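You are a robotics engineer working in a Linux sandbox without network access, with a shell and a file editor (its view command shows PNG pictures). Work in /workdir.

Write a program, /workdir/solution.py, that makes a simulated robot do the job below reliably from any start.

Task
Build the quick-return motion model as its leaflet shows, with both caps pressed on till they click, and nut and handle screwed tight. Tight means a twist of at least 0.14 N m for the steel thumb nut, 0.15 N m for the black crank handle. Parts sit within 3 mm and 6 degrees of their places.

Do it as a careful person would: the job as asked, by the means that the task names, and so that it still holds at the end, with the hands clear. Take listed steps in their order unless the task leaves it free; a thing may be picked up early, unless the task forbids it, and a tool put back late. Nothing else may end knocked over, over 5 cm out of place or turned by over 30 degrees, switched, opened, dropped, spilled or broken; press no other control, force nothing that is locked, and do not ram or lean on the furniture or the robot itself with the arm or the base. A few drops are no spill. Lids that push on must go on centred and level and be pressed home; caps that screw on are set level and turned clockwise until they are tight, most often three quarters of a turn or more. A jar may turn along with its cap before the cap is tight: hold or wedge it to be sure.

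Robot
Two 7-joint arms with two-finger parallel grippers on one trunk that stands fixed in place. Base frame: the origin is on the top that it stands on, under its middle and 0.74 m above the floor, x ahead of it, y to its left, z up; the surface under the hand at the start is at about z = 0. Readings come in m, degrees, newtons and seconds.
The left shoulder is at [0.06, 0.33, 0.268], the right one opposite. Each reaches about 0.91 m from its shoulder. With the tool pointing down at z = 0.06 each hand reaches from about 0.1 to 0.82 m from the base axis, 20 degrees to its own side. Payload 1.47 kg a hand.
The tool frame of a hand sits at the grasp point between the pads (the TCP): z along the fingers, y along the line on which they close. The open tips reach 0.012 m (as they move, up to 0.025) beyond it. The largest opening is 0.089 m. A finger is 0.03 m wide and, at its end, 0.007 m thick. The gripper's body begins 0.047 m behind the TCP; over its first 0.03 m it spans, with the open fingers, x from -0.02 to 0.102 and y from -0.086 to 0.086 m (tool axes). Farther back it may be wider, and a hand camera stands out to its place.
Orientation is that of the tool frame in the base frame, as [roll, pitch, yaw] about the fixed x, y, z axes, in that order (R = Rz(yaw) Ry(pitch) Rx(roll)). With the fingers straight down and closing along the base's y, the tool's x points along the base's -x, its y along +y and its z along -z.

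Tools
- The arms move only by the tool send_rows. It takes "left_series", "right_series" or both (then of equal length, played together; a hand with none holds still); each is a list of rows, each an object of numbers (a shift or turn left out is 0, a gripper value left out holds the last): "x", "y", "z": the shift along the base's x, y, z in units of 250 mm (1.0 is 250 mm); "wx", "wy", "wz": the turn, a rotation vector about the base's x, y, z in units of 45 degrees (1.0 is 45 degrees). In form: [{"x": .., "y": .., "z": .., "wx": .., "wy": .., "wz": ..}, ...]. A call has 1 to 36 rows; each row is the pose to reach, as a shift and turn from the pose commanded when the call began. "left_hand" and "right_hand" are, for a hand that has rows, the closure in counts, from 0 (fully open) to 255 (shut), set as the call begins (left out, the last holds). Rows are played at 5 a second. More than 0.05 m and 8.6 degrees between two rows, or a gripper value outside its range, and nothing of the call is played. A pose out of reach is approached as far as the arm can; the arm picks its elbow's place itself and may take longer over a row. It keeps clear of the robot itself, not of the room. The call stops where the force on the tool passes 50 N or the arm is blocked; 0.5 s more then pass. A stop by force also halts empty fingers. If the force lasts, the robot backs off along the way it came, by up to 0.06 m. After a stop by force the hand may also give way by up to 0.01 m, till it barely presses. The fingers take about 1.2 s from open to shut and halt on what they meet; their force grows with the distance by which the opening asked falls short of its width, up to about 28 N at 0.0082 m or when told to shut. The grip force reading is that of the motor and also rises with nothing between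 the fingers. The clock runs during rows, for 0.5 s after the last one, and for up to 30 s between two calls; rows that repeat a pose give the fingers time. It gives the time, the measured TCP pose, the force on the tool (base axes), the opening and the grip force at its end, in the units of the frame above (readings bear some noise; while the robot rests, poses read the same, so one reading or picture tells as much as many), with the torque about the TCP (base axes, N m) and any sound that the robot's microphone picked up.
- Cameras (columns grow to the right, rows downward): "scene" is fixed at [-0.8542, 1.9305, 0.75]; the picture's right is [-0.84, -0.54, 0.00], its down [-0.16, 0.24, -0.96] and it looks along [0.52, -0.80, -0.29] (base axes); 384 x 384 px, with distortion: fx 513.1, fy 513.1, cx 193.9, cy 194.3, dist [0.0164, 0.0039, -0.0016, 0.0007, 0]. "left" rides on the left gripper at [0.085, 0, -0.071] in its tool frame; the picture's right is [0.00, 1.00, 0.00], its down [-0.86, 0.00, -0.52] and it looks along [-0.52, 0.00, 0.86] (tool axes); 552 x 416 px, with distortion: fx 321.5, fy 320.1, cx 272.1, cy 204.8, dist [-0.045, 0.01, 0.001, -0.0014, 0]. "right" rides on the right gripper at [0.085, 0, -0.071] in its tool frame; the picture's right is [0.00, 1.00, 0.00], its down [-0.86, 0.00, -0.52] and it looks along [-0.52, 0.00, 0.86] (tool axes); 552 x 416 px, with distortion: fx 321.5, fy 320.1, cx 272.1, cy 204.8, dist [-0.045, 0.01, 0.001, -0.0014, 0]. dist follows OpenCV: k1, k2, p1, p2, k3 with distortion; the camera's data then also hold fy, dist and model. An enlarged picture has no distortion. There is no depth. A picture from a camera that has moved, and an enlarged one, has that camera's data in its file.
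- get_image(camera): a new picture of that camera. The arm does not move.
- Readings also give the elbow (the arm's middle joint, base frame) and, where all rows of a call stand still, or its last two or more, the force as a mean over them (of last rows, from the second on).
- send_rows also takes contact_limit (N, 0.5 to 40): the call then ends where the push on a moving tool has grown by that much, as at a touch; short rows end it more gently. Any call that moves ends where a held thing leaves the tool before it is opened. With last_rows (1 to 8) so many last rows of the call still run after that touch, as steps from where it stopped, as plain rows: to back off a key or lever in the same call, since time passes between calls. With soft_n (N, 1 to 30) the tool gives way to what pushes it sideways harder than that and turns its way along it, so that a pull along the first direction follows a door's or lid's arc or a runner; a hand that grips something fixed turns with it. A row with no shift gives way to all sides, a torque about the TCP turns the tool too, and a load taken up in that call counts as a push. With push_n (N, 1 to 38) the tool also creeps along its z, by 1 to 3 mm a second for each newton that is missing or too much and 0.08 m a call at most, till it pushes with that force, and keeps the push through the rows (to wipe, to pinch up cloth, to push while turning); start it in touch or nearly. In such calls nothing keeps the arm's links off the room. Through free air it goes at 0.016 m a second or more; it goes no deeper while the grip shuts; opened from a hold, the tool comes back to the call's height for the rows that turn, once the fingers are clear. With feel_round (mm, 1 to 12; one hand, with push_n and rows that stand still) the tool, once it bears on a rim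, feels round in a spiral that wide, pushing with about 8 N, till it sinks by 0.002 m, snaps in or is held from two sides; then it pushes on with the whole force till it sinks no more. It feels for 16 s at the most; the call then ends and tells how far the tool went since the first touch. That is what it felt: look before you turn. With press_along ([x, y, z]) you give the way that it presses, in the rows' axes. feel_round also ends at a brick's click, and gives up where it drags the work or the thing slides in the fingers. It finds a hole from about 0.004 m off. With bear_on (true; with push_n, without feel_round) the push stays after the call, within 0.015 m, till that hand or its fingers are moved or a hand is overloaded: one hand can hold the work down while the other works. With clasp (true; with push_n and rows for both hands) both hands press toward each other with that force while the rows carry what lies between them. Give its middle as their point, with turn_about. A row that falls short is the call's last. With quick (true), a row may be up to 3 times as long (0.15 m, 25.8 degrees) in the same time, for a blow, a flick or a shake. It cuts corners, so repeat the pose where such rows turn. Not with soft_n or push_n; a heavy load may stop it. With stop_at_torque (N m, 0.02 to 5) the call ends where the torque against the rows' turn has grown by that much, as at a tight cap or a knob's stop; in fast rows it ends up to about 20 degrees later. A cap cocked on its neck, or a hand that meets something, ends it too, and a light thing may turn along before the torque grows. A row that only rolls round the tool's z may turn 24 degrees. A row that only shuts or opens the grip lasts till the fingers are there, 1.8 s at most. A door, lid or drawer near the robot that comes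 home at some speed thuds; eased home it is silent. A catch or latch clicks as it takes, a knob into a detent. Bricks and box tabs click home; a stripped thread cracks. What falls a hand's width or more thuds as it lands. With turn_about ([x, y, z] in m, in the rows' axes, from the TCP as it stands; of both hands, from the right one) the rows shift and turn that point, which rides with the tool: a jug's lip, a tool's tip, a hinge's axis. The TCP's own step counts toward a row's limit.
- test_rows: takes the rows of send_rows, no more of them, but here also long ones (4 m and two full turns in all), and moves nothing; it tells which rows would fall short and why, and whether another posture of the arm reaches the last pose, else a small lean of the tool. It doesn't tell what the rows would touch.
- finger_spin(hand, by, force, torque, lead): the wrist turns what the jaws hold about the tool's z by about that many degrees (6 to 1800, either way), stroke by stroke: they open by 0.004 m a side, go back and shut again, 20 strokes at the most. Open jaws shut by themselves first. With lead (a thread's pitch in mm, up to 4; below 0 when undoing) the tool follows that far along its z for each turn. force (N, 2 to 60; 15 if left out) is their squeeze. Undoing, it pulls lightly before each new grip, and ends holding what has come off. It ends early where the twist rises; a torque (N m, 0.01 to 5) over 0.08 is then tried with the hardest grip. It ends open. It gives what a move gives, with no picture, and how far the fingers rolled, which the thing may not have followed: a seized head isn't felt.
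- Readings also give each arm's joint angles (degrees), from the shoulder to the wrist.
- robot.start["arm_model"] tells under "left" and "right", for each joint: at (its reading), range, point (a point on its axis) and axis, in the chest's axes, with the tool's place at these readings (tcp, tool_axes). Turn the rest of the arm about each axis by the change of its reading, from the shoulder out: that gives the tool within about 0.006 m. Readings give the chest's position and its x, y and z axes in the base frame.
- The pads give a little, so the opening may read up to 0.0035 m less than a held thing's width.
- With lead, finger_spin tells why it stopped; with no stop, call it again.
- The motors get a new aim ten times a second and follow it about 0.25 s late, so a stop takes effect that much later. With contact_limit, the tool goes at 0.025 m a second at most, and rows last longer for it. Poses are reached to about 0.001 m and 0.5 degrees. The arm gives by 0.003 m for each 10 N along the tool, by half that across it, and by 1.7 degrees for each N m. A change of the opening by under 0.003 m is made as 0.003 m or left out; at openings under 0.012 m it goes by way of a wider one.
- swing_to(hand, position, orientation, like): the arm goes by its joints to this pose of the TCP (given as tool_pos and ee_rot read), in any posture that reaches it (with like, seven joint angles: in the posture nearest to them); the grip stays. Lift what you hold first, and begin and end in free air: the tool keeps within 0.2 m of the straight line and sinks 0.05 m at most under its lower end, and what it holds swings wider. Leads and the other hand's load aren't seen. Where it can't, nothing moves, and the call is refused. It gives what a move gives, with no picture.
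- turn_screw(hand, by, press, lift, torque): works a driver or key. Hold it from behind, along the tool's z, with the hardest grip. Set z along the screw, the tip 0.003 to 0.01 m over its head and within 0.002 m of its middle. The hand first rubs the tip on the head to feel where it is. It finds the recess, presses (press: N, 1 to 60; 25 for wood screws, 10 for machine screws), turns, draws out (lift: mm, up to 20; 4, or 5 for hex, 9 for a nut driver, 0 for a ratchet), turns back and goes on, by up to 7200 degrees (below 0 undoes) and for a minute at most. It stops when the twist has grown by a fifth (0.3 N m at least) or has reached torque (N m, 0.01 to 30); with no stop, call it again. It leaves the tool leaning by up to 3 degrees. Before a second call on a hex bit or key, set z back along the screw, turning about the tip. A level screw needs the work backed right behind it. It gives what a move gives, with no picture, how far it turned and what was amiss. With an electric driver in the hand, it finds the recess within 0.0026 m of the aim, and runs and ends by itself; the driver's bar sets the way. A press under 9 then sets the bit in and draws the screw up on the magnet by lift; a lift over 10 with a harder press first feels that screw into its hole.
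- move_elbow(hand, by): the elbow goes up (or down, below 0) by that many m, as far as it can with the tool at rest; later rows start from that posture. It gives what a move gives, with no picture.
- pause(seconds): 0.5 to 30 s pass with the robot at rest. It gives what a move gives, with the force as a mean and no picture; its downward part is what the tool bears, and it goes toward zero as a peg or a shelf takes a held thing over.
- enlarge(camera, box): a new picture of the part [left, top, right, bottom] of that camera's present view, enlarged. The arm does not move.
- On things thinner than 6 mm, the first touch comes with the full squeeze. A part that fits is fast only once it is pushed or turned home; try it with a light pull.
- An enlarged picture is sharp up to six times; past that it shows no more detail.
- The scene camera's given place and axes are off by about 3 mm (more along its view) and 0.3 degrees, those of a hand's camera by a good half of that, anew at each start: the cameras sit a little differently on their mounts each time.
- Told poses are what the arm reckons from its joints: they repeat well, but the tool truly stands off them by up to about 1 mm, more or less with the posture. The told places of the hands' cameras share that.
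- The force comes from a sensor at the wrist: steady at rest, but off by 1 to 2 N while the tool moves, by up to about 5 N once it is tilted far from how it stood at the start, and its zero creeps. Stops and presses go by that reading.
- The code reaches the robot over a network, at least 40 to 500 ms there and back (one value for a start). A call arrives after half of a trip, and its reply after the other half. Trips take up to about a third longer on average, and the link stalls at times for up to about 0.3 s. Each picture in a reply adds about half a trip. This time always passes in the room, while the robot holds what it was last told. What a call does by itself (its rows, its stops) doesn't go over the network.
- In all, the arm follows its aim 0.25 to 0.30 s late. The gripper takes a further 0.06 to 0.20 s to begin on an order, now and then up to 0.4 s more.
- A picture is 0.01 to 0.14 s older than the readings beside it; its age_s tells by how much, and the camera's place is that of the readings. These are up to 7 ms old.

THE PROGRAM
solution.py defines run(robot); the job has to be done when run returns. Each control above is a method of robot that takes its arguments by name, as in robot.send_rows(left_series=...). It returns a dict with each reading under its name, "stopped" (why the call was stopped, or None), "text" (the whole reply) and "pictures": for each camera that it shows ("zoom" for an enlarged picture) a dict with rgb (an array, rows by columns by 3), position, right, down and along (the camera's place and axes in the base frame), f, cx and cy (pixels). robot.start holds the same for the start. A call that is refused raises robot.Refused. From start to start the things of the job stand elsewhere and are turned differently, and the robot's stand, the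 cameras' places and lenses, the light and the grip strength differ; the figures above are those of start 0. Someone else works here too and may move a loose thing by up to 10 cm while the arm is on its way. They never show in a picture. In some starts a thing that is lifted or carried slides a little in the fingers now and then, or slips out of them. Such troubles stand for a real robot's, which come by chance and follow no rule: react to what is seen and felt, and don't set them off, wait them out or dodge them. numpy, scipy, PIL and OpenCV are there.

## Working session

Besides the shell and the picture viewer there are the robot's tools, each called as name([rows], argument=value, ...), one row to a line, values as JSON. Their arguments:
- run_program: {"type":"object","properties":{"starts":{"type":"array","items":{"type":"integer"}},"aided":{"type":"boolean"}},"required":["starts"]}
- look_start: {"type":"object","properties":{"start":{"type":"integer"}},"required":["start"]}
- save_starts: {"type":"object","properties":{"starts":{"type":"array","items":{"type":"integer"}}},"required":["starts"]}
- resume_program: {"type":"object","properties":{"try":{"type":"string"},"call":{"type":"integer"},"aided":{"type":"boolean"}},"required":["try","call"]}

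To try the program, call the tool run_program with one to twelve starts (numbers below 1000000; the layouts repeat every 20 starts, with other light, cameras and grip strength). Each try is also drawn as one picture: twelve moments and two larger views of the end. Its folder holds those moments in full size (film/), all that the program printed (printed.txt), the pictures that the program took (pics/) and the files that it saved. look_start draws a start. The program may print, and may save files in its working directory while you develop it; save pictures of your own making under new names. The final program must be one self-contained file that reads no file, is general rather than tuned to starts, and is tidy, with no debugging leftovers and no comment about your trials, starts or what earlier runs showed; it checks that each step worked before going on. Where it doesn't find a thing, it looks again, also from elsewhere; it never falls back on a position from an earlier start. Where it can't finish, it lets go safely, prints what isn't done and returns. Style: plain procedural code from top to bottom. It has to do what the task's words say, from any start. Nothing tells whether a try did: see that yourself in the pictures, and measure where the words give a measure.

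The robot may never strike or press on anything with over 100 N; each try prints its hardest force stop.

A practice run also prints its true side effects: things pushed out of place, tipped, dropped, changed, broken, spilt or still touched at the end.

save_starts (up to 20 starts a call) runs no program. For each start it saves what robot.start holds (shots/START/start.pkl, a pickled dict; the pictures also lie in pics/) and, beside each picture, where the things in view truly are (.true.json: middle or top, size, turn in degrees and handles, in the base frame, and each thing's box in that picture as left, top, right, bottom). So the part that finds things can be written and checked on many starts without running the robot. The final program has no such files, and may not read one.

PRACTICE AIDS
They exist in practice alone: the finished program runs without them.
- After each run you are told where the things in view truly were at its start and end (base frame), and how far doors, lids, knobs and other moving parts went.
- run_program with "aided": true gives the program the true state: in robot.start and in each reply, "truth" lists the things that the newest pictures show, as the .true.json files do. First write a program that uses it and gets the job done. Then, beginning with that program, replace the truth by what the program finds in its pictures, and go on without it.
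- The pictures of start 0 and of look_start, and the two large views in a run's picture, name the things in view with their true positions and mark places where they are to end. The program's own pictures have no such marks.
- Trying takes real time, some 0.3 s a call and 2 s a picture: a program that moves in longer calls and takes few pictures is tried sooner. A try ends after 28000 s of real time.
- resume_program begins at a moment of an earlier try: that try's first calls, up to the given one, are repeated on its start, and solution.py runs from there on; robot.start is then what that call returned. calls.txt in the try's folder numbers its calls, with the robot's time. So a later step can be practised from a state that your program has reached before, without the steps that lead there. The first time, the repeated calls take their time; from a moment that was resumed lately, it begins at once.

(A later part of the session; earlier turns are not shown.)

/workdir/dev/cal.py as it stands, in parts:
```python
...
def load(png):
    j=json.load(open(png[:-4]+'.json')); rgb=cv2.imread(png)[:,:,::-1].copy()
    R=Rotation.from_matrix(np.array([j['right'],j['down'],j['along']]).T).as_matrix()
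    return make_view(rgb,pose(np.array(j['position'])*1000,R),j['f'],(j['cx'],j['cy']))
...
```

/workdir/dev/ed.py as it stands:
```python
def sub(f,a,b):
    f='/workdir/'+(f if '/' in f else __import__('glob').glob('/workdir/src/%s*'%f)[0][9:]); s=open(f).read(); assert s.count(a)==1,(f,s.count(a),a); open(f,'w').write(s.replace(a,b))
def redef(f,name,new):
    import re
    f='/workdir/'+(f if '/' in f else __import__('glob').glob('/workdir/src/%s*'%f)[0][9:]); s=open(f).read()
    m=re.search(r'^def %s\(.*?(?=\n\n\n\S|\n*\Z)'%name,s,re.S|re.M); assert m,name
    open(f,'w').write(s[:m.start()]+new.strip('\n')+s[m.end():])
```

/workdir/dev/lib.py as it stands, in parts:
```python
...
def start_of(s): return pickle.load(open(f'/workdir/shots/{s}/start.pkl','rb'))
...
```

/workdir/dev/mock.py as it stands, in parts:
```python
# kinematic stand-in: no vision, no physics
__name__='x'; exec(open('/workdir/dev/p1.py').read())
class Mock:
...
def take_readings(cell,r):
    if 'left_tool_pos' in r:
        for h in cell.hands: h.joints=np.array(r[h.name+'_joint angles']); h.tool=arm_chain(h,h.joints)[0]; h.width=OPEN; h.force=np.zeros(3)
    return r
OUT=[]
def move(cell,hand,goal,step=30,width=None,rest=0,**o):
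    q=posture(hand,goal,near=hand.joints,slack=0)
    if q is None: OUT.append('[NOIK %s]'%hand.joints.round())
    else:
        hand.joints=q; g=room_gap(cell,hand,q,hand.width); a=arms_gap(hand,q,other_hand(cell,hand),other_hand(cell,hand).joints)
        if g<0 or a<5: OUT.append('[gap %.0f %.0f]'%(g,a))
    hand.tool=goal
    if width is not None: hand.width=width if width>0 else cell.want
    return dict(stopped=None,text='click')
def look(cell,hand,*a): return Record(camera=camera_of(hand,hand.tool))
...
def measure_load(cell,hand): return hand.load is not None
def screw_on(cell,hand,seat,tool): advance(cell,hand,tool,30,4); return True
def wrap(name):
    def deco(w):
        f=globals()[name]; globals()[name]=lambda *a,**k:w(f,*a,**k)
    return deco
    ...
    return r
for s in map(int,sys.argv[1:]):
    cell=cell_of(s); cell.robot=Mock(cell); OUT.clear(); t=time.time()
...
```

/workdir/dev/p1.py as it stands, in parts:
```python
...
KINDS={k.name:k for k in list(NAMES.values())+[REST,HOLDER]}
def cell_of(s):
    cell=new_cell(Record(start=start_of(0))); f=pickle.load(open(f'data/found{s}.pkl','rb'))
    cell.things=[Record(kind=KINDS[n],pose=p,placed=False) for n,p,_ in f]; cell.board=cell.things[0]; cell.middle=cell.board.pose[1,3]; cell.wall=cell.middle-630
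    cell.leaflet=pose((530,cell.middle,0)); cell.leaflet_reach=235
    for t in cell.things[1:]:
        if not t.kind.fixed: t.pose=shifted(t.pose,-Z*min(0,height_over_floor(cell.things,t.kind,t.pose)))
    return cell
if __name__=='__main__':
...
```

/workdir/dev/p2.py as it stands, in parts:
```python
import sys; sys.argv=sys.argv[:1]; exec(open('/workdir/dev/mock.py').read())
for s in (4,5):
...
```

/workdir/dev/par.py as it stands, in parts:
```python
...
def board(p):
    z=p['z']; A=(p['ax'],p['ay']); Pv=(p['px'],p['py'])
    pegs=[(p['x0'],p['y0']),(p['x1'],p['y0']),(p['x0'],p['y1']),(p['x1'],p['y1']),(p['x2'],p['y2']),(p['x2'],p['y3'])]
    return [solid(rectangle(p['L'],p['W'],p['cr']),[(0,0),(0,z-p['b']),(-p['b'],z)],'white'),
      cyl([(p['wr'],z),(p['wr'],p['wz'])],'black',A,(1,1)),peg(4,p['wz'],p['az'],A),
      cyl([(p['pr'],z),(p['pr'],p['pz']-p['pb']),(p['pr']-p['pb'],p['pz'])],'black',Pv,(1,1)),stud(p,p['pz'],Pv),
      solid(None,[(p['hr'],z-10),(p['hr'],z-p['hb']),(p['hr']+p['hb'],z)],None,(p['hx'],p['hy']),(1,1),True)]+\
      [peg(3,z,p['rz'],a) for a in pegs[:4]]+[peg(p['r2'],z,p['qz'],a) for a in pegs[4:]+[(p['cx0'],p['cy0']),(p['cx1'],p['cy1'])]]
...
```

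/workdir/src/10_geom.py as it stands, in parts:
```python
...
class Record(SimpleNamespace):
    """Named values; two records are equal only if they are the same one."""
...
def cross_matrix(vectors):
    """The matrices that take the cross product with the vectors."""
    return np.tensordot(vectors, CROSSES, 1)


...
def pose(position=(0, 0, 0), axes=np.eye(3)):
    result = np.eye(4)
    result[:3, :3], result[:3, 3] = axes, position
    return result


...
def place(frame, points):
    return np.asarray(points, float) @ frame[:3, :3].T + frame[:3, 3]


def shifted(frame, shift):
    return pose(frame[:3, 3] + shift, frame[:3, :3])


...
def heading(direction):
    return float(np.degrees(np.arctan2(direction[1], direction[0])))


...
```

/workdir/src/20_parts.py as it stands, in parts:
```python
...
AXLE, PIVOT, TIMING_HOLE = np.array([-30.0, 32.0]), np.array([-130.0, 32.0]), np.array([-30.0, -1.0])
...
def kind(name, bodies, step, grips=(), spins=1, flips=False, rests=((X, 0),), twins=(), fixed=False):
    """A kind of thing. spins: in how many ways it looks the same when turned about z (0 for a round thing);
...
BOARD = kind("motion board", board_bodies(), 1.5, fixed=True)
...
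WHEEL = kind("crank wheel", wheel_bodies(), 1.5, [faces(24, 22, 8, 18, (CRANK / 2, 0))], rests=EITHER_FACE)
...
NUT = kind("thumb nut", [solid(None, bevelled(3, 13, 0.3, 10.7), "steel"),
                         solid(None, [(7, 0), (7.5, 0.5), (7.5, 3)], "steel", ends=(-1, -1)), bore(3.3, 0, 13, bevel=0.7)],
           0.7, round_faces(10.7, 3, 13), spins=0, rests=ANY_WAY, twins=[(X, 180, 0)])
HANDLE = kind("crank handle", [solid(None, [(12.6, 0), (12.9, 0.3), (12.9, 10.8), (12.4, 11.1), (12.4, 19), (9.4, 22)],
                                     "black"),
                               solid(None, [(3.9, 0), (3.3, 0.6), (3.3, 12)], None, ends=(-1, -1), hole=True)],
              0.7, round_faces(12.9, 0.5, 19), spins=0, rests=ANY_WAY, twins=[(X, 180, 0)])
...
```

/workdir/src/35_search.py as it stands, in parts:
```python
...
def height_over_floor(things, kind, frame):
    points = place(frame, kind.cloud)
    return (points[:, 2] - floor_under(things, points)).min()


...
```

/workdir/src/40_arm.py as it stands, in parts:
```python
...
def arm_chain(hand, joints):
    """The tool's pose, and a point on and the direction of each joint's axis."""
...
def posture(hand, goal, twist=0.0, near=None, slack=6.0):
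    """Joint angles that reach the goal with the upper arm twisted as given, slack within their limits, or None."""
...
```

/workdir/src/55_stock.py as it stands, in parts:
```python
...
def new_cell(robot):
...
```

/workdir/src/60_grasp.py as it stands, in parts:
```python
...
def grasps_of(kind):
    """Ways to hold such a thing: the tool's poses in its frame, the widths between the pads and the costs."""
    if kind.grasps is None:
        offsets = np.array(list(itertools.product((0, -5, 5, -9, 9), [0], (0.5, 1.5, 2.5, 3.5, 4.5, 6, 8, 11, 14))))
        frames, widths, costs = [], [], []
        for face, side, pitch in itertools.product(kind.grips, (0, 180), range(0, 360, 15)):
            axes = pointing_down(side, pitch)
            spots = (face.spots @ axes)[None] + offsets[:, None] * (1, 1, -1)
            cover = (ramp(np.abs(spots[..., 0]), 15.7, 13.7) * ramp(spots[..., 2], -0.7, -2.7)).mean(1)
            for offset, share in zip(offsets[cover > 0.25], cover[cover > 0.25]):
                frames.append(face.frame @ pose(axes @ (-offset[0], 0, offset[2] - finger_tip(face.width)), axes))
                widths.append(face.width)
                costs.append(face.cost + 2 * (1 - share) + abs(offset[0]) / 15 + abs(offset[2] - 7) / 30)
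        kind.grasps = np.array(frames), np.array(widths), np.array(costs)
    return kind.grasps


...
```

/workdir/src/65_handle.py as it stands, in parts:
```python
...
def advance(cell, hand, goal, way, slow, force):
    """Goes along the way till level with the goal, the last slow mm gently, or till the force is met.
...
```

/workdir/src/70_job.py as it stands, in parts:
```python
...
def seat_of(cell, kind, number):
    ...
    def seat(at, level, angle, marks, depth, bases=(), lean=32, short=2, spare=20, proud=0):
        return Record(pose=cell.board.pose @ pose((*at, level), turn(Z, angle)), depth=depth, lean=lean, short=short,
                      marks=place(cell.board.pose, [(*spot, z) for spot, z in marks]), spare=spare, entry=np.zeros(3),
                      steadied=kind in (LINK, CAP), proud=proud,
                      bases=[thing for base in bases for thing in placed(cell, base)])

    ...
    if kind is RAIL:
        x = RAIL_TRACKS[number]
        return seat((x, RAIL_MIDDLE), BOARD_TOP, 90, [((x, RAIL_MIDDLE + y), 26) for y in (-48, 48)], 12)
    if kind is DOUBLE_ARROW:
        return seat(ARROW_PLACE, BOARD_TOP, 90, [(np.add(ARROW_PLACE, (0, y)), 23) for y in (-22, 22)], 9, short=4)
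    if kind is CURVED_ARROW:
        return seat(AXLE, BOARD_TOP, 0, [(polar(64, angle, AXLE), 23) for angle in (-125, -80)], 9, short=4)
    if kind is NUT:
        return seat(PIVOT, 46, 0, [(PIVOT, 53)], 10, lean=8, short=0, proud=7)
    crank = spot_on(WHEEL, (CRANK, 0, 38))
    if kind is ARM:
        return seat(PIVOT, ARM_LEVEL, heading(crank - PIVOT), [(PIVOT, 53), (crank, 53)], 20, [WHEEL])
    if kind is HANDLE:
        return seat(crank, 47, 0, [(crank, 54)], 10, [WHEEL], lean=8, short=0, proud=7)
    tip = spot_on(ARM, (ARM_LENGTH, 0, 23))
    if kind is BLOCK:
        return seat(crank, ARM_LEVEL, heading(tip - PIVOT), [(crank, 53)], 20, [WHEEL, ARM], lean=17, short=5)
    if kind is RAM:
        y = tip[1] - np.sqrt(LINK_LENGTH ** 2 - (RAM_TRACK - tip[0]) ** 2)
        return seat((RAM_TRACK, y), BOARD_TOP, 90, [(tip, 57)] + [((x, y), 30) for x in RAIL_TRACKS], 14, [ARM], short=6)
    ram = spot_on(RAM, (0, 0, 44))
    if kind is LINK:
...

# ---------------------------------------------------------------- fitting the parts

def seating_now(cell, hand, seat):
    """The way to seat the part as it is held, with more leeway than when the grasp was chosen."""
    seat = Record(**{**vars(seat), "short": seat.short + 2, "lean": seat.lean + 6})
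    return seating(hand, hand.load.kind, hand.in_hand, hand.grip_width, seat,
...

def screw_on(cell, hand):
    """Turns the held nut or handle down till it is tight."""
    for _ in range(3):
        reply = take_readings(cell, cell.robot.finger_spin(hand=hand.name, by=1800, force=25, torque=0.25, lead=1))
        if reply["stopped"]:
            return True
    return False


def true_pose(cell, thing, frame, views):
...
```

```bash
cd /workdir && cat > /tmp/e.py <<'EOF'
exec(open('/workdir/dev/ed.py').read())
sub('70','seat(PIVOT, 46, 0,','seat(PIVOT, 45, 0,')
sub('70','short=0, proud=7)\n    crank','short=0, proud=8)\n    crank')
sub('70','[WHEEL], lean=8, short=0, proud=7)','[WHEEL], lean=8, short=0, proud=3)')
redef('70','screw_on','''
def screw_on(cell, hand):
    """Turns the held nut or handle down till it is tight; tells whether it got tight."""
    for _ in range(6):
        reply = take_readings(cell, cell.robot.finger_spin(hand=hand.name, by=1800, force=25, torque=TIGHT, lead=PITCH))
        if reply["stopped"]:
            return "torque" in reply["stopped"]
    return False
''')
sub('70','''# ---------------------------------------------------------------- fitting the parts
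''','''# ---------------------------------------------------------------- fitting the parts

TIGHT, PITCH = 0.22, 1.0

''')
sub('60','''        offsets = np.array(list(itertools.product((0, -5, 5, -9, 9), [0], (0.5''','''        sideways = (0,) if kind in (NUT, HANDLE) else (0, -5, 5, -9, 9)
        offsets = np.array(list(itertools.product(sideways, [0], (0.5''')
sub('dev/p1.py','''    cell=new_cell(Record(start=start_of(0))); f=pickle.load(open(f'data/found{s}.pkl','rb'))
    cell.things=[Record(kind=KINDS[n],pose=p,placed=False) for n,p,_ in f]; cell.board=cell.things[0]; cell.middle=cell.board.pose[1,3]; cell.wall=cell.middle-630
    cell.leaflet=pose((530,cell.middle,0)); cell.leaflet_reach=235
    for t in cell.things[1:]:
        if not t.kind.fixed: t.pose=shifted(t.pose,-Z*min(0,height_over_floor(cell.things,t.kind,t.pose)))
''','''    cell=new_cell(Record(start=start_of(0))); d=pickle.load(open((glob.glob(f'/workdir/runs/01[789]_start{s}/final.pkl')+['/workdir/runs/022_start15/c0064.pkl'])[0],'rb'))
    vars(cell).update(d['cell']); cell.things=[Record(kind=KINDS[n],pose=p,placed=q) for n,p,q in d['things']]; cell.board=[t for t in cell.things if t.kind is BOARD][0]
''')
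sub('dev/mock.py','''    hand.tool=goal
''','''    hand.tool=goal
    if 'push_n' in o: cell.heard+='snap'
''')
sub('dev/mock.py','''def screw_on(cell,hand,seat,tool): advance(cell,hand,tool,30,4); return True''','''def screw_on(cell,hand): return True
def true_pose(cell,thing,frame,views): return frame,1''')
EOF
python3 /tmp/e.py; cat dev/par.py; (python3 dev/mock.py 0 1 2 3 4 5 6 7 8 9 > /tmp/m1.txt 2>&1 &) ; timeout 570 python3 dev/mock.py 10 11 12 13 14 15 16 17 18 19 > /tmp/m2.txt 2>&1; cat /tmp/m1.txt /tmp/m2.txt | cut -c1-700
```

```text
def cyl(profile,colour,at=(0,0),ends=(-1,1)): return solid(None,profile,colour,at,ends)
def stud(p,bottom,at):
    return cyl([(4,bottom),(4,p['sh']-p['shb']),(4-p['shb'],p['sh']),(3,p['sh']+.01),(3,p['top']-p['tb']),(3-p['tb'],p['top'])],'steel',at,(1,1))
def wheel(p): return [cyl(bevelled(0,p['t'],p['b'],44),'blue'),
    solid(rectangle(p['bl']+p['bw'],p['bw'],p['bw']/2),[(0,p['t']),(0,p['h']-p['bb']),(-p['bb'],p['h'])],'blue',(p['bx'],0),(1,1)),
    stud(p,p['h'],(p['r'],0)),bore(p['hr'],0,p['h'],(0,0),p['hb']),bore(p['tr'],0,p['t'],(-p['tx'],0),p['hb'])]
def pin(p): return [cyl([(8,p['a']),(8,p['top']-p['b']),(8-p['b'],p['top'])],'orange'),cyl([(p['r']-p['c'],0),(p['r'],p['c']),(p['r'],p['a'])],'steel',ends=(-1,-1))]
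def arm(p):
    w,W,r=p['w']/2,p['W']/2,p['r']
    up=np.vstack([arc((p['L'],0),w,0,90,7),[(p['b'],w)],arc((p['b']-r,W-r),r,0,90,5),arc((p['a']+r,W-r),r,90,180,5),[(p['a'],w)],arc((0,0),w,90,180,7)])
    o=np.vstack([up,(up*[1,-1])[-2:0:-1]])
    return [solid(o,bevelled(0,p['t'],p['bv']),'yellow'),peg(3,p['t'],p['top'],(p['L'],0)),bore(p['hr'],0,p['t'],(0,0),p['bv']),
       solid(rectangle(p['sb']-p['sa'],p['sw']),bevelled(0,p['t'],-p['bv']),None,((p['sa']+p['sb'])/2,0),hole=True)]
def block(p):
    s,b,i,c=p['s'],p['b'],p['i'],p['c']; h=p['h']
    return [solid(rectangle(20,20),[(-i-c,0),(-i,c),(-i,s),(-b,s+.01),(0,s+b),(0,h-s-b),(-b,h-s-.01),(-i,h-s),(-i,h-c),(-i-c,h)],'brass'),bore(p['hr'],0,h,(0,0),p['hb'])]
def rail(p): return [solid(rectangle(p['L'],p['w'],p['r']),bevelled(0,p['h'],p['b']),'steel')]+[bore(p['hr'],0,p['h'],(x,0),p['hb']) for x in (-p['x'],p['x'])]
def ram(p): return [solid(rectangle(44,p['w']),[(-p['c'],0),(0,p['c']),(0,p['h']-p['b']),(-p['b'],p['h'])],'green'),peg(3,p['h'],p['top'])]
def link(p): return [solid(rectangle(p['L'],p['w'],p['w']/2),bevelled(0,p['h'],p['b']),'black')]+[bore(p['hr'],0,p['h'],(x,0),p['hb']) for x in (-p['x'],p['x'])]
def cap(p): return [cyl([(8-p['c'],0),(8,p['c']),(8,p['h']-p['b']),(8-p['b'],p['h'])],'white'),
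    solid(None,[(p['hr']+p['hb'],0),(p['hr'],p['hb']),(p['hr'],9)],None,ends=(-1,-1),hole=True)]
def nut(p): return [cyl([(p['r']-.3,p['a']),(p['r'],p['a']+.3),(p['r'],p['h']-p['b']),(p['r']-p['b'],p['h'])],'steel'),cyl([(p['cr']-p['cb'],0),(p['cr'],p['cb']),(p['cr'],p['a'])],'steel',ends=(-1,-1)),bore(p['hr'],0,p['h'],(0,0),p['hb'])]
def handle(p): return [cyl([(p['r0']-.3,0),(p['r0'],.3),(p['r0'],p['a']),(p['r1'],p['a']+.3),(p['r1'],p['h']-p['bz']),(p['r1']-p['b'],p['h'])],'black')]
def double(p):
    up=np.array([(p['L'],0),(p['a'],p['W']),(p['a'],p['w']),(-p['a'],p['w']),(-p['a'],p['W'])])
    return [solid(np.vstack([up,-up]),bevelled(0,p['h'],p['b']),'red')]+[bore(p['hr'],0,p['h'],(x,0),p['hb']) for x in (-p['x'],p['x'])]
def curved(p):
    R,w,W=p['R'],p['w'],p['W']; pol=lambda r,a: arc((0,0),r,a,a,1)
    o=np.vstack([arc((0,0),R+w,p['a0'],p['a1'],16),pol(R+W,p['a1']),pol(p['Rt'],p['at']),pol(R-W,p['a1']),arc((0,0),R-w,p['a1'],p['a0'],16)])
    return [solid(o,bevelled(0,p['h'],p['b']),'red')]+[bore(p['hr'],0,p['h'],pol(R,a)[0],p['hb']) for a in (p['h0'],p['h1'])]
def board(p):
    z=p['z']; A=(p['ax'],p['ay']); Pv=(p['px'],p['py'])
    pegs=[(p['x0'],p['y0']),(p['x1'],p['y0']),(p['x0'],p['y1']),(p['x1'],p['y1']),(p['x2'],p['y2']),(p['x2'],p['y3'])]
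    return [solid(rectangle(p['L'],p['W'],p['cr']),[(0,0),(0,z-p['b']),(-p['b'],z)],'white'),
      cyl([(p['wr'],z),(p['wr'],p['wz'])],'black',A,(1,1)),peg(4,p['wz'],p['az'],A),
      cyl([(p['pr'],z),(p['pr'],p['pz']-p['pb']),(p['pr']-p['pb'],p['pz'])],'black',Pv,(1,1)),stud(p,p['pz'],Pv),
      solid(None,[(p['hr'],z-10),(p['hr'],z-p['hb']),(p['hr']+p['hb'],z)],None,(p['hx'],p['hy']),(1,1),True)]+\
      [peg(3,z,p['rz'],a) for a in pegs[:4]]+[peg(p['r2'],z,p['qz'],a) for a in pegs[4:]+[(p['cx0'],p['cy0']),(p['cx1'],p['cy1'])]]
PAR=dict(
 wheel=dict(t=8,b=.4,bl=22,bw=24,bx=11,h=17,bb=.3,sh=27,shb=.5,top=38,tb=1,r=22,hr=4.3,hb=.3,tr=3.3,tx=33),
 pin=dict(a=19,top=35,b=1,r=3,c=1),
 arm=dict(w=18,W=35,r=6,L=207,a=64,b=146,t=8,bv=.4,top=23,hr=4.3,sa=70,sb=140,sw=21),
 block=dict(s=1,b=.4,i=1,c=.3,h=10,hr=4.3,hb=.3),
 rail=dict(L=128,w=12,r=1,h=14,b=.5,hr=3.3,hb=.5,x=49),
 ram=dict(w=26,c=.3,h=30,b=.8,top=44),
 link=dict(L=93,w=18,h=6,b=.4,hr=3.4,hb=.4,x=37.5),
 cap=dict(c=.5,h=13,b=1.5,hr=3.2,hb=.6),
 nut=dict(r=10.8,a=3,h=13,b=.3,cr=8,cb=.5,hr=3.2,hb=.7),
 handle=dict(r0=12.8,a=11,r1=12.5,h=22,bz=3,b=3),
 double=dict(L=54,a=34,W=14,w=6.5,h=12,b=.3,hr=2.9,hb=.3,x=22),
 curved=dict(R=64,w=6.5,W=14,a0=-135,a1=-72,Rt=64,at=-52,h=12,b=.3,hr=2.9,hb=.3,h0=-126,h1=-80),
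 board=dict(L=316,W=212,cr=4,z=17,b=.6,ax=-30.5,ay=32,px=-134,py=32,wr=12,wz=20,az=36,pr=13,pz=37,pb=.3,sh=45,shb=.5,top=56,tb=1,hr=3.3,hb=.3,hx=-30.5,hy=-1,
    x0=65,x1=104,y0=12,y1=-86,x2=136,y2=-15,y3=-59,rz=28,r2=2.5,qz=26,cx0=-68,cy0=-20,cx1=-20,cy1=-31))
STEP=dict(wheel=1.5,arm=1.5,board=1.5,rail=1,double=1,curved=1,link=1,ram=1)
def mk(n,p=None): return shape(globals()[n](p or PAR[n]),STEP.get(n,0.7))
def calibrate(n,obs,free,reaches=(1.5,1,.6,.4,.3,.3),sig=0.7):
    """obs: list of [view,T]; each pose is tied to its first value along the line of sight"""
    p=PAR[n]; p0=dict(p); T0=[o[1].copy() for o in obs]
    for reach in reaches:
        m=mk(n); D=[]
        key=lambda m: np.c_[m.edge,4*m.face_a,4*m.face_b]
        for k in free:
            q=dict(p); q[k]+=0.05; m2=mk(n,q); d,i=cKDTree(key(m2)).query(key(m))
            dd=m2.edge[i]-m.edge; dd-=m2.tangent[i]*(dd*m2.tangent[i]).sum(1,keepdims=True); dd/=0.05
            dd[np.linalg.norm(dd,axis=1)>2.2]=0; D.append(dd)
        D=np.array(D); N=len(free)+6*len(obs); rows=[];ms=[];ws=[]
        H=np.zeros((N,N)); g=np.zeros(N)
        for j,(v,T) in enumerate(obs):
            idx,out=edges_in_view(m,T,v,most=3000); r=match_edges(m,T,v,idx,reach); c=place(T,m.centre)
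            J=np.zeros((len(idx),N)); J[:,:len(free)]=np.einsum('kmi,mi->mk',D[:,idx]@T[:3,:3].T,r.direction)
            s=len(free)+6*j; J[:,s:s+6]=np.c_[r.direction,np.cross(r.points-c,r.direction)]
            rows.append(J); ms.append(r.miss); ws.append(r.clear*np.minimum(r.length,1))
            K=np.diag([0.02,.02,.3,30,30,1]); H[s:s+6,s:s+6]+=K
            g[s:s+6]+=K@np.r_[place(T0[j],m.centre)-c,Rotation.from_matrix(T0[j][:3,:3]@T[:3,:3].T).as_rotvec()]
        J=np.vstack(rows); ms=np.concatenate(ms); ws=np.concatenate(ws); st=np.zeros(N)
        for i,k in enumerate(free): H[i,i]+=0.1; g[i]+=0.1*(p0[k]-p[k])
        for so in (.6,.35,.25):
            w=ws/(1+((ms-J@st)/(so*reach))**2)**2; st=np.linalg.solve(J.T*w@J+H,J.T*w@ms+g)
        for i,k in enumerate(free): p[k]+=st[i]
        for j,o in enumerate(obs):
            s=st[len(free)+6*j:][:6]; o[1]=shifted(turned_about(o[1],place(o[1],m.centre),Rotation.from_rotvec(s[3:]).as_matrix()),s[:3])
    print(n,' '.join(f'{k}={p[k]:.2f}' for k in free))
    m=mk(n)
    for v,T in obs: print('   ',place(T,m.centre).round(1),Rotation.from_matrix(T[:3,:3]).as_euler('xyz',degrees=True).round(1))
    return [draw(v,[(m,T)],1.5) if 0 else draw(v,[(m,T)],2)[:832,:1104] for v,T in obs]
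def init(n,files,c,R):
    m=mk(n); obs=[]
    for f in files:
        v=load(f); T=pose(np.array(c)-R@m.centre,R)
        T=refine(m,T,[v],[4,3,2,1.5,1],prior=(T,np.diag([.05,.05,5,3e3,3e3,10]))); obs.append([v,T])
    return obs
def sheet(ims,cols=2,out='/workdir/v/a.png',k=1):
    ims=[cv2.copyMakeBorder(i,0,max(0,ims[0].shape[0]-i.shape[0]),0,max(0,ims[0].shape[1]-i.shape[1]),0)[:ims[0].shape[0],:ims[0].shape[1]] for i in ims]
    while len(ims)%cols: ims=ims+[np.zeros_like(ims[0])]
    im=np.vstack([np.hstack(ims[i:i+cols]) for i in range(0,len(ims),cols)])
    cv2.imwrite(out,cv2.resize(im,None,fx=k,fy=k,interpolation=cv2.INTER_AREA))
0 32s 167 | whe l1.0 | pin [T l [202. 437. 139.]] l1.9p15 13s | arm l3.2+11 | blo l4.2 | rai r1.2 | rai r0.8 | ram r0.9 | lin r1.1p15 | cap l0.6 lay 0 [T l [422.  78. 120.]] r0.9 | cap l5.8p45 lay 25 r0.9 | han l0.4 | nut l0.2 | arr r1.3 | arr r1.9
1 15s 154 | whe l4.2p30 | pin l0.7 | arm l1.8 | blo l2.7 | rai FAIL(90 at [ 485. -375.    4.]) | rai r1.5 | ram r0.8 | lin r1.3p15 | cap l0.7 lay 0 r0.9 | cap r1.0 | han l0.4 | nut l0.2 | arr r1.1 | arr r1.5
2 57s 194 | whe l0.7 | pin | arm l1.2 | blo l4.3+11p15 | rai r0.8 | rai r1.1 | ram r0.7 | lin r1.2p15 FAIL(0 at [ 256. -383.   21.]) | cap r1.3 FAIL(0 at [477. 199.  14.]) | cap l3.9p90 lay 25 r0.6 [T r [197. -93. 107.]] [T r [174. -81. 107.]] | han l0.4 [T l [210. -62. 105.]] [T l [210. -62. 118.]] 20s | nut l2.2p15 lay 5 r0.2 | arr r1.7 [T r [340. 326.  80.]] lay 65 l3.2p30 10 l0.7 lay 0 FAIL(0 at [340. 326.  14.]) 24s | arr r1.9
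3 15s 174 | whe r1.2 | pin l0.7 | arm l3.7+11 | blo l2.8 | rai r1.0 | rai r0.7 | ram l1.4 | lin r1.0p15 FAIL(1 at [ 231. -323.   22.]) | cap r2.9p15 FAIL(0 at [409. 343.  15.]) | cap l2.9p30 lay 10 r0.8 FAIL(0 at [ 360. -198.   15.]) | han l1.5 | nut FAIL(43 at [524. 307.  10.]) | arr r2.3+11 | arr r2.0
4 13s 159 | whe l2.4p15 | pin l0.7 | arm l1.0 | blo l2.7 | rai r3.1+11 | rai r1.4 | ram r0.8 | lin r1.4p15 | cap r1.1 | cap r1.2 | han l0.4 | nut l0.2 | arr r1.7 | arr r1.9
5 16s 170 | whe l0.8 | pin l0.7 | arm l3.2+11 | blo r5.4+7p30 [gap -3 45] lay 5 r2.7 | rai r1.0 | rai r0.9 [NOIK [-13. -53.  70. 166.  62.  59.   1.]] | ram r0.8 | lin r1.4p15 | cap r1.0 | cap l0.8 lay 0 r0.6 | han l0.4 | nut l0.2 | arr r3.5p15 | arr l2.7
6 11s 151 | whe r1.0 | pin l1.1 | arm l1.8 | blo r3.0 | rai r2.1+11 [NOIK [ 75. -54. -70. 166. -62.  60.  64.]] | rai r0.9 [NOIK [ 64. -67. -70. 171. -67.  70.  58.]] | ram r0.7 | lin r0.5 | cap r1.0 | cap r0.8 | han r0.4 | nut l0.3 | arr FAIL(33 at [ 186. -628.   11.]) | arr r1.9
10 17s 169 | whe r1.1 [NOIK [ -5. -37.  70. 158.  50.  48. -67.]] | pin l0.6 | arm l1.5 | blo l4.8p75 lay 10 r3.0 | rai r1.0 | rai r2.3p15 | ram r2.2p15 | lin r1.0 [T l [140. -74. 116.]] | cap r1.3 | cap r2.8+7 [T l [140. -74. 116.]] FAIL(0 at [186.  97.   7.]) | han l0.6 | nut l0.7 | arr r1.0 | arr r1.9
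11 20s 176 | whe l0.9 | pin l0.7 | arm l2.9 | blo l4.8p75 lay 10 l2.8 | rai r2.2p15 | rai r3.3p15 | ram l3.2p45 lay 0 l1.2 | lin r0.4 | cap r1.1 | cap r1.2 | han l1.5 | nut l1.7p15 lay 0 l0.2 | arr r1.0 [NOIK [-27. -65.  70. 170.  66.  68. -14.]] | arr r2.0
12 16s 180 | whe l4.2p30 | pin l0.6 | arm l1.5 | blo l2.9 | rai r1.1 | rai l1.2 | ram r0.8 | lin r1.5p15 | cap l0.8 lay 0 r1.0 | cap l1.2 lay 0 r1.1 | han l0.6 | nut l0.3 | arr r1.3 | arr l2.0 [NOIK [ -34.  -51.   70.  165.   60.   57. -131.]]
13 12s 162 | whe r2.5p15 | pin l0.7 | arm l1.9 | blo l3.1 | rai r1.0 | rai r1.3 | ram l1.6 [gap -1 36] [gap -2 35] | lin r0.5 | cap r1.3 | cap r1.1 | han l0.4 | nut l1.7 | arr r1.3 | arr r1.6
14 12s 159 | whe l2.7p15 | pin l0.7 | arm l1.0 | blo l2.7 | rai r1.2 | rai FAIL(90 at [ 174. -295.    5.]) | ram r1.0 | lin r0.8 | cap r1.3 | cap r1.2 | han r1.5 | nut l2.7p30 lay 10 r0.3 | arr r1.1 | arr r1.8
15 11s 158 | whe r1.7 | pin l0.7 | arm l1.4 | blo l2.8 | rai r1.7 [NOIK [-20. -51.  70. 165.  61.  58.  -3.]] | rai r2.0 [NOIK [-29. -56.  70. 166.  63.  61. -14.]] | ram r0.6 | lin r0.9+11 | cap r2.4 | cap r1.2 | han l0.6 | nut l0.2 | arr r2.4p15 | arr r2.0
16 10s 160 | whe l0.9 | pin r0.7 | arm l1.3 | blo l2.8 | rai r1.1 | rai r0.8 [NOIK [-23. -60.  70. 168.  65.  64. -16.]] | ram r0.9 | lin r0.5 | cap r1.1 | cap r1.3 | han l1.5 | nut r0.7 | arr r1.1 [NOIK [-28. -66.  70. 171.  67.  70. -24.]] | arr r2.1
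17 22s 167 | whe l1.1 | pin r5.3p180 lay 115 l5.8p45 | arm l1.1 | blo r3.2 | rai r1.2 [NOIK [-23. -64.  70. 169.  66.  68. -12.]] | rai r2.3p15 | ram r0.8 | lin r0.9+11 | cap r1.2 | cap r3.0p15 | han l0.8 | nut l0.6 | arr r1.6 [NOIK [-38. -73.  70. 173.  68.  76. -30.]] | arr r2.2
18 29s 170 | whe l2.9p15 | pin l0.5 | arm l3.6+11 | blo l2.8 | rai l2.0 | rai r1.8 | ram r1.0 | lin [NOIK [ -3.  -4.  70. 142.   6.  40. 168.]] | cap | cap l5.2p180 lay 115 l4.1p90 25 r1.1 [NOIK [ -3.  -4.  70. 142.   6.  40. 168.]] 16s | han l0.4 | nut l0.6 | arr r1.4 | arr r2.4
19 14s 160 | whe l1.2 | pin r0.8 | arm l1.4 | blo l3.0 | rai r1.4 [NOIK [ 87. -61. -70. 169. -65.  66.  77.]] | rai r1.6 [NOIK [ 76. -70. -70. 172. -68.  73.  69.]] | ram r0.6 | lin r0.9+11 | cap r1.2 | cap r0.9 | han l0.6 | nut l0.8 | arr r5.1+11p30 | arr r2.3
```

```bash
cd /workdir && cat /tmp/m1.txt | tail -3 | cut -c1-700; cat > /tmp/e.py <<'EOF'
exec(open('/workdir/dev/ed.py').read())
sub('dev/mock.py','''    q=posture(hand,goal,near=hand.joints,slack=0)
''','''    q=ik7(hand,goal)
''')
sub('dev/mock.py','''OUT=[]
''','''OUT=[]
def ik7(hand,goal):
    j=hand.joints.copy()
    for _ in range(60):
        tool,points,axes=arm_chain(hand,j); miss=np.append(goal[:3,3]-tool[:3,3],300*cv2.Rodrigues(goal[:3,:3]@tool[:3,:3].T)[0])
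        if np.linalg.norm(miss)<0.3: return j if (j>hand.limits[:,0]).all() and (j<hand.limits[:,1]).all() else None
        E=np.vstack([np.einsum("kij,kj->ik",cross_matrix(axes),tool[:3,3]-points),300*axes.T]); st=np.degrees(np.linalg.solve(E.T@E+60*np.eye(7),E.T@miss)); j=j+st/max(1,np.abs(st).max()/5)
''')
sub('dev/mock.py','''for s in map(int''','''for nm in ('steady_arm','line_up','check_seated','press_on','adjust'):
    @wrap(nm)
    def _(f,*a,nm=nm):
        r=f(*a)
        if not r: OUT.append('[no %s]'%nm)
        return r
for s in map(int''')
EOF
python3 /tmp/e.py; python3 dev/mock.py 2 3 10 18 | cut -c1-900; python3 - <<'EOF'
__name__='x'; exec(open('/workdir/dev/p1.py').read())
for s in range(20):
    c=cell_of(s); b=c.board.pose; print(s,b[:2,3].round(),round(heading(b[:3,0])),'pivot',place(b,(*PIVOT,0))[:2].round(),'ram',place(b,(84,-40,0))[:2].round(),'arrow',place(b,(136,-36,0))[:2].round())
EOF
```

```text
4 13s 159 | whe l2.4p15 | pin l0.7 | arm l1.0 | blo l2.7 | rai r3.1+11 | rai r1.4 | ram r0.8 | lin r1.4p15 | cap r1.1 | cap r1.2 | han l0.4 | nut l0.2 | arr r1.7 | arr r1.9
5 16s 170 | whe l0.8 | pin l0.7 | arm l3.2+11 | blo r5.4+7p30 [gap -3 45] lay 5 r2.7 | rai r1.0 | rai r0.9 [NOIK [-13. -53.  70. 166.  62.  59.   1.]] | ram r0.8 | lin r1.4p15 | cap r1.0 | cap l0.8 lay 0 r0.6 | han l0.4 | nut l0.2 | arr r3.5p15 | arr l2.7
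6 11s 151 | whe r1.0 | pin l1.1 | arm l1.8 | blo r3.0 | rai r2.1+11 [NOIK [ 75. -54. -70. 166. -62.  60.  64.]] | rai r0.9 [NOIK [ 64. -67. -70. 171. -67.  70.  58.]] | ram r0.7 | lin r0.5 | cap r1.0 | cap r0.8 | han r0.4 | nut l0.3 | arr FAIL(33 at [ 186. -628.   11.]) | arr r1.9
2 60s 194 | whe l0.7 | pin | arm l1.2 | blo l4.3+11p15 | rai r0.8 | rai r1.1 | ram r0.7 | lin r1.2p15 [no line_up] FAIL(0 at [ 256. -383.   21.]) | cap r1.3 FAIL(0 at [477. 199.  14.]) | cap l3.9p90 lay 25 r0.6 [T r [197. -93. 107.]] [T r [174. -81. 107.]] | han l0.4 [T l [210. -62. 105.]] [T l [210. -62. 118.]] 21s | nut l2.2p15 lay 5 r0.2 | arr r1.7 [T r [340. 326.  80.]] lay 65 l3.2p30 10 l0.7 lay 0 FAIL(0 at [340. 326.  14.]) 25s | arr r1.9
3 15s 174 | whe r1.2 | pin l0.7 | arm l3.7+11 | blo l2.8 | rai r1.0 | rai r0.7 | ram l1.4 | lin r1.0p15 [no line_up] FAIL(1 at [ 231. -323.   22.]) | cap r2.9p15 FAIL(0 at [409. 343.  15.]) | cap l2.9p30 lay 10 r0.8 [no line_up] FAIL(0 at [ 360. -198.   15.]) | han l1.5 | nut FAIL(43 at [524. 307.  10.]) | arr r2.3+11 | arr r2.0
10 17s 169 | whe r1.1 | pin l0.6 | arm l1.5 | blo l4.8p75 lay 10 r3.0 | rai r1.0 | rai r2.3p15 | ram r2.2p15 | lin r1.0 [T l [140. -74. 116.]] | cap r1.3 | cap r2.8+7 [T l [140. -74. 116.]] [no line_up] FAIL(0 at [186.  97.   7.]) | han l0.6 | nut l0.7 | arr r1.0 | arr r1.9
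18 29s 170 | whe l2.9p15 | pin l0.5 | arm l3.6+11 | blo l2.8 | rai l2.0 | rai r1.8 | ram r1.0 | lin [NOIK [ -3.  -4.  70. 142.   6.  40. 168.]] | cap | cap l5.2p180 lay 115 l4.1p90 25 r1.1 [NOIK [ -3.  -4.  70. 142.   6.  40. 168.]] 16s | han l0.4 | nut l0.6 | arr r1.4 | arr r2.4
0 [297.  51.] -91 pivot [331. 181.] ram [256. -32.] arrow [260. -84.]
1 [282.  53.] -87 pivot [308. 185.] ram [246. -32.] arrow [253. -84.]
2 [264. -14.] -178 pivot [395. -41.] ram [178.  23.] arrow [127.  16.]
3 [292.  62.] 171 pivot [415.   9.] ram [216. 115.] arrow [164. 119.]
4 [323. -37.] -88 pivot [351.  94.] ram [ 286. -122.] arrow [ 292. -174.]
5 [271. -43.] -89 pivot [301.  87.] ram [ 233. -128.] arrow [ 238. -180.]
6 [ 326. -194.] -94 pivot [366. -66.] ram [ 281. -275.] arrow [ 281. -327.]
7 [323. -40.] -173 pivot [456. -56.] ram [234. -11.] arrow [183. -21.]
8 [255. -35.] -178 pivot [386. -62.] ram [169.   1.] arrow [118.  -4.]
9 [ 312. -190.] -90 pivot [344. -60.] ram [ 272. -274.] arrow [ 276. -326.]
10 [ 246. -110.] 0 pivot [116. -79.] ram [ 330. -150.] arrow [ 382. -146.]
11 [303. -84.] -92 pivot [340.  44.] ram [ 259. -166.] arrow [ 261. -219.]
12 [322. 157.] -90 pivot [354. 287.] ram [282.  73.] arrow [287.  21.]
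13 [317. -43.] -87 pivot [342.  88.] ram [ 281. -129.] arrow [ 288. -181.]
14 [312. -40.] -90 pivot [344.  90.] ram [ 272. -124.] arrow [ 276. -176.]
15 [ 279. -100.] -90 pivot [311.  30.] ram [ 238. -184.] arrow [ 242. -236.]
16 [286. -88.] -85 pivot [307.  45.] ram [ 254. -175.] arrow [ 262. -226.]
17 [ 293. -137.] -91 pivot [327.  -7.] ram [ 251. -220.] arrow [ 254. -272.]
18 [325. -67.] 3 pivot [193. -42.] ram [ 411. -102.] arrow [463. -95.]
19 [ 288. -147.] -92 pivot [324. -17.] ram [ 246. -229.] arrow [ 248. -281.]
```

```bash
cd /workdir && cat /tmp/m1.txt | tail -n +8 | cut -c1-900; pgrep -fa mock.py; grep -v "adjust True\|  load e" runs/022_start15/log.txt | grep -A34 "STEP link" | cut -c1-230
```

```text
7 22s 186 | whe r2.5p15 | pin l0.6 | arm [T l [200. 453. 133.]] l2.0 | blo l2.9 | rai r0.7 | rai r1.6 | ram r2.4p45 lay 0 r0.7 | lin r1.0+11 FAIL(0 at [ 272. -432.   20.]) | cap l1.3 lay 0 r0.6 FAIL(0 at [ 370. -280.   15.]) | cap r1.2 [T r [ 262. -126.  105.]] | han l0.6 | nut l0.5 | arr r2.6 | arr r1.9
8 59s 193 | whe l1.2 | pin l0.7 | arm l1.0 | blo l4.6+11 | rai r0.9 [NOIK [-33. -66.  70. 173.  68.  69. -24.]] | rai l4.1p15 [T l [ 82. -48.  79.]] | ram r0.7 | lin r1.0+11 [NOIK [ 21. -67. -70. 174. -67.  68.  15.]] FAIL(2 at [ 251. -431.   22.]) | cap l0.6 lay 0 r1.4 FAIL(0 at [370. 245.  15.]) | cap l6.2p165 lay 115 l4.3p90 25 r1.4 [T r [ 176. -136.  108.]] [T r [ 198. -148.  108.]] [T r [ 154. -124.  108.]] [T r [148. -93. 108.]] [T r [ 176. -136.  133.]] [T r [ 165. -102.  133.]] [T r [ 216. -157.  108.]] [T r [ 136. -115.  108.]] [T r [ 198. -148.  133.]] [T r [ 154. -124.  133.]] [T r [148. -93. 133.]] [T r [ 164. -158.  133.]] [T r [ 136. -115.  133.]] [T r [ 204. -179.  108.]] [T r [ 186. -170.  133.]] [T r [ 142. -147.  133.]] [T r [126. -81. 108.]]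 [T r [ 114. -103.  108.]] [T r [137. -59. 108.]] [T r [ 176. -136.  163.]] [T r [ 204. -179.  133.]] [T r [ 124. -137.  133.]] [T
9 12s 160 | whe r1.6 | pin r0.7 | arm l1.3 | blo r2.9 | rai r0.6 [NOIK [ 74. -65. -70. 170. -66.  68.  65.]] | rai r1.0 [NOIK [ 63. -69. -70. 172. -67.  72.  56.]] | ram | lin r0.8+11 | cap r1.0 | cap r1.3 | han l0.8 | nut r0.3 | arr r1.0 [NOIK [ 54. -71. -70. 173. -68.  74.  47.]] | arr r2.1
 334  460 STEP link 0
 340  465  inspect link True [ 265.6 -485.9   21.1] s0.60 err [0.6 0.1 0.1] tilt 0/0 cpu 0.9
 340  465  plan right cost 0.53 open +18 pitch 0 lean 0 yaw 1 at [ 0.   0.  -1.5] cpu 0.2
 346  476   advance left 0.0 F [0.8 0.1 0.2] off [0.01, -0.16]
 350  482  pick True w 18.0/18.0
 356  486   seat True board e0.55 d[0.2 0.5 0.7] d arm e0.56 d[-0.1 -0.8  0.4] ram e0.45 d[ 0.1  0.2 -0. ] cpu 0.3
 360  494   advance left 0.9 F [1.  0.3 1.4] off [0.14, 0.13]
 360  494   slide_on True short 0 height -1.1 goal z 70.0 err [-0.8 -0.3  0.8] tilt 0/1
 364  499  seated True e0.48 d [ 0.2  0.1 -0. ] truth vs seat err [ 0.2 -0.3  2.8] tilt 0/8
 364  499 STEP push cap 0
 368  503  inspect push cap True [335.7 337.2  15.3] s0.68 err [-0.3 -0.8  0.3] tilt 0/0 cpu 0.7
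 368  503  plan left cost 0.90 open +18 pitch 0 lean 0 yaw 2 at [0.  0.  1.5] cpu 0.4
 374  514   advance left 0.3 F [ 0.  -0.1 -0.3] off [0.31, 0.74]
 378  520  pick True w 15.6/16.0
 383  527   seat True board e0.00 d[0. 0. 0.] ram e0.65 d[-0.9  0.7 -0.3] link e0.36 d[-0.3 -0.4 -0.2] cpu 0.2
 387  533   advance left 0.7 F [ 0.  -0.1  0.6] off [0.37, 0.06]
 388  536    . send_rows {'push_n': 20} |  {} z 76.8 F [-1.6, 4.4, 18.6] M [0.11, 0.03, 0.0] w 15.6 yaw -60.4
 388  536       ["left joints allow a turn about the tool's z of: [220.0, -200.0]", 'head pan, tilt: [-7.6, 68.8]']
 389  538    . send_rows {'push_n': 30} |  {} z 75.6 F [-3.3, 10.1, 30.0] M [0.38, -0.01, 0.01] w 15.6 yaw -60.3
 389  538       ["left joints allow a turn about the tool's z of: [220.0, -200.0]", 'head pan, tilt: [-7.6, 68.8]']
 390  541    . send_rows {'push_n': 38} |  {'heard': 'snap'} z 75.3 F [-6.0, 15.6, 39.1] M [0.57, -0.12, 0.1] w 15.6 yaw -60.5
 390  541       ["left joints allow a turn about the tool's z of: [220.0, -200.0]", 'head pan, tilt: [-7.6, 68.8]', 'heard: snap']
 390  541   press_on False height -4.3 goal z 79.6
 391  543    . send_rows {} |  {'heard': 'pop'} z 78.8 F [0.2, -0.2, -0.5] M [0.0, 0.04, -0.01] w 15.6 yaw -60.8
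 397  547   seat True board e0.57 d[-0.3 -0.4 -0. ] ram e0.72 d[-1.1  0.4 -0.2] link e0.67 d[-0.9 -0.7  0.2] cpu 0.2
 401  555   advance left -0.0 F [ 0.  -0.3 -0.2] off [-0.05, -0.18]
 402  557    . send_rows {'push_n': 20} |  {} z 76.0 F [-2.3, 5.5, 20.0] M [0.31, 0.06, 0.07] w 15.6 yaw -60.2
 402  557       ["left joints allow a turn about the tool's z of: [220.0, -200.0]", 'head pan, tilt: [-7.6, 68.8]']
 403  560    . send_rows {'push_n': 30} |  {} z 75.8 F [-4.9, 11.1, 29.4] M [0.52, 0.05, 0.13] w 15.6 yaw -60.1
 403  560       ["left joints allow a turn about the tool's z of: [220.0, -200.0]", 'head pan, tilt: [-7.6, 68.8]']
 404  562    . send_rows {'push_n': 38} |  {} z 75.6 F [-5.4, 14.6, 36.2] M [0.68, 0.02, 0.19] w 15.6 yaw -60.0
 404  562       ["left joints allow a turn about the tool's z of: [220.0, -200.0]", 'head pan, tilt: [-7.6, 68.8]']
 404  562   press_on False height -11.2 goal z 86.8
 411  569   seat True board e0.57 d[-0.1 -0.3 -0. ] ram e0.71 d[-1.  -0.2  0.5] link e0.75 d[-1.   1.2 -0.6] cpu 0.2
 416  578   advance left -0.5 F [ 0.3 -0.1 -0.2] off [-0.24, -0.05]
```

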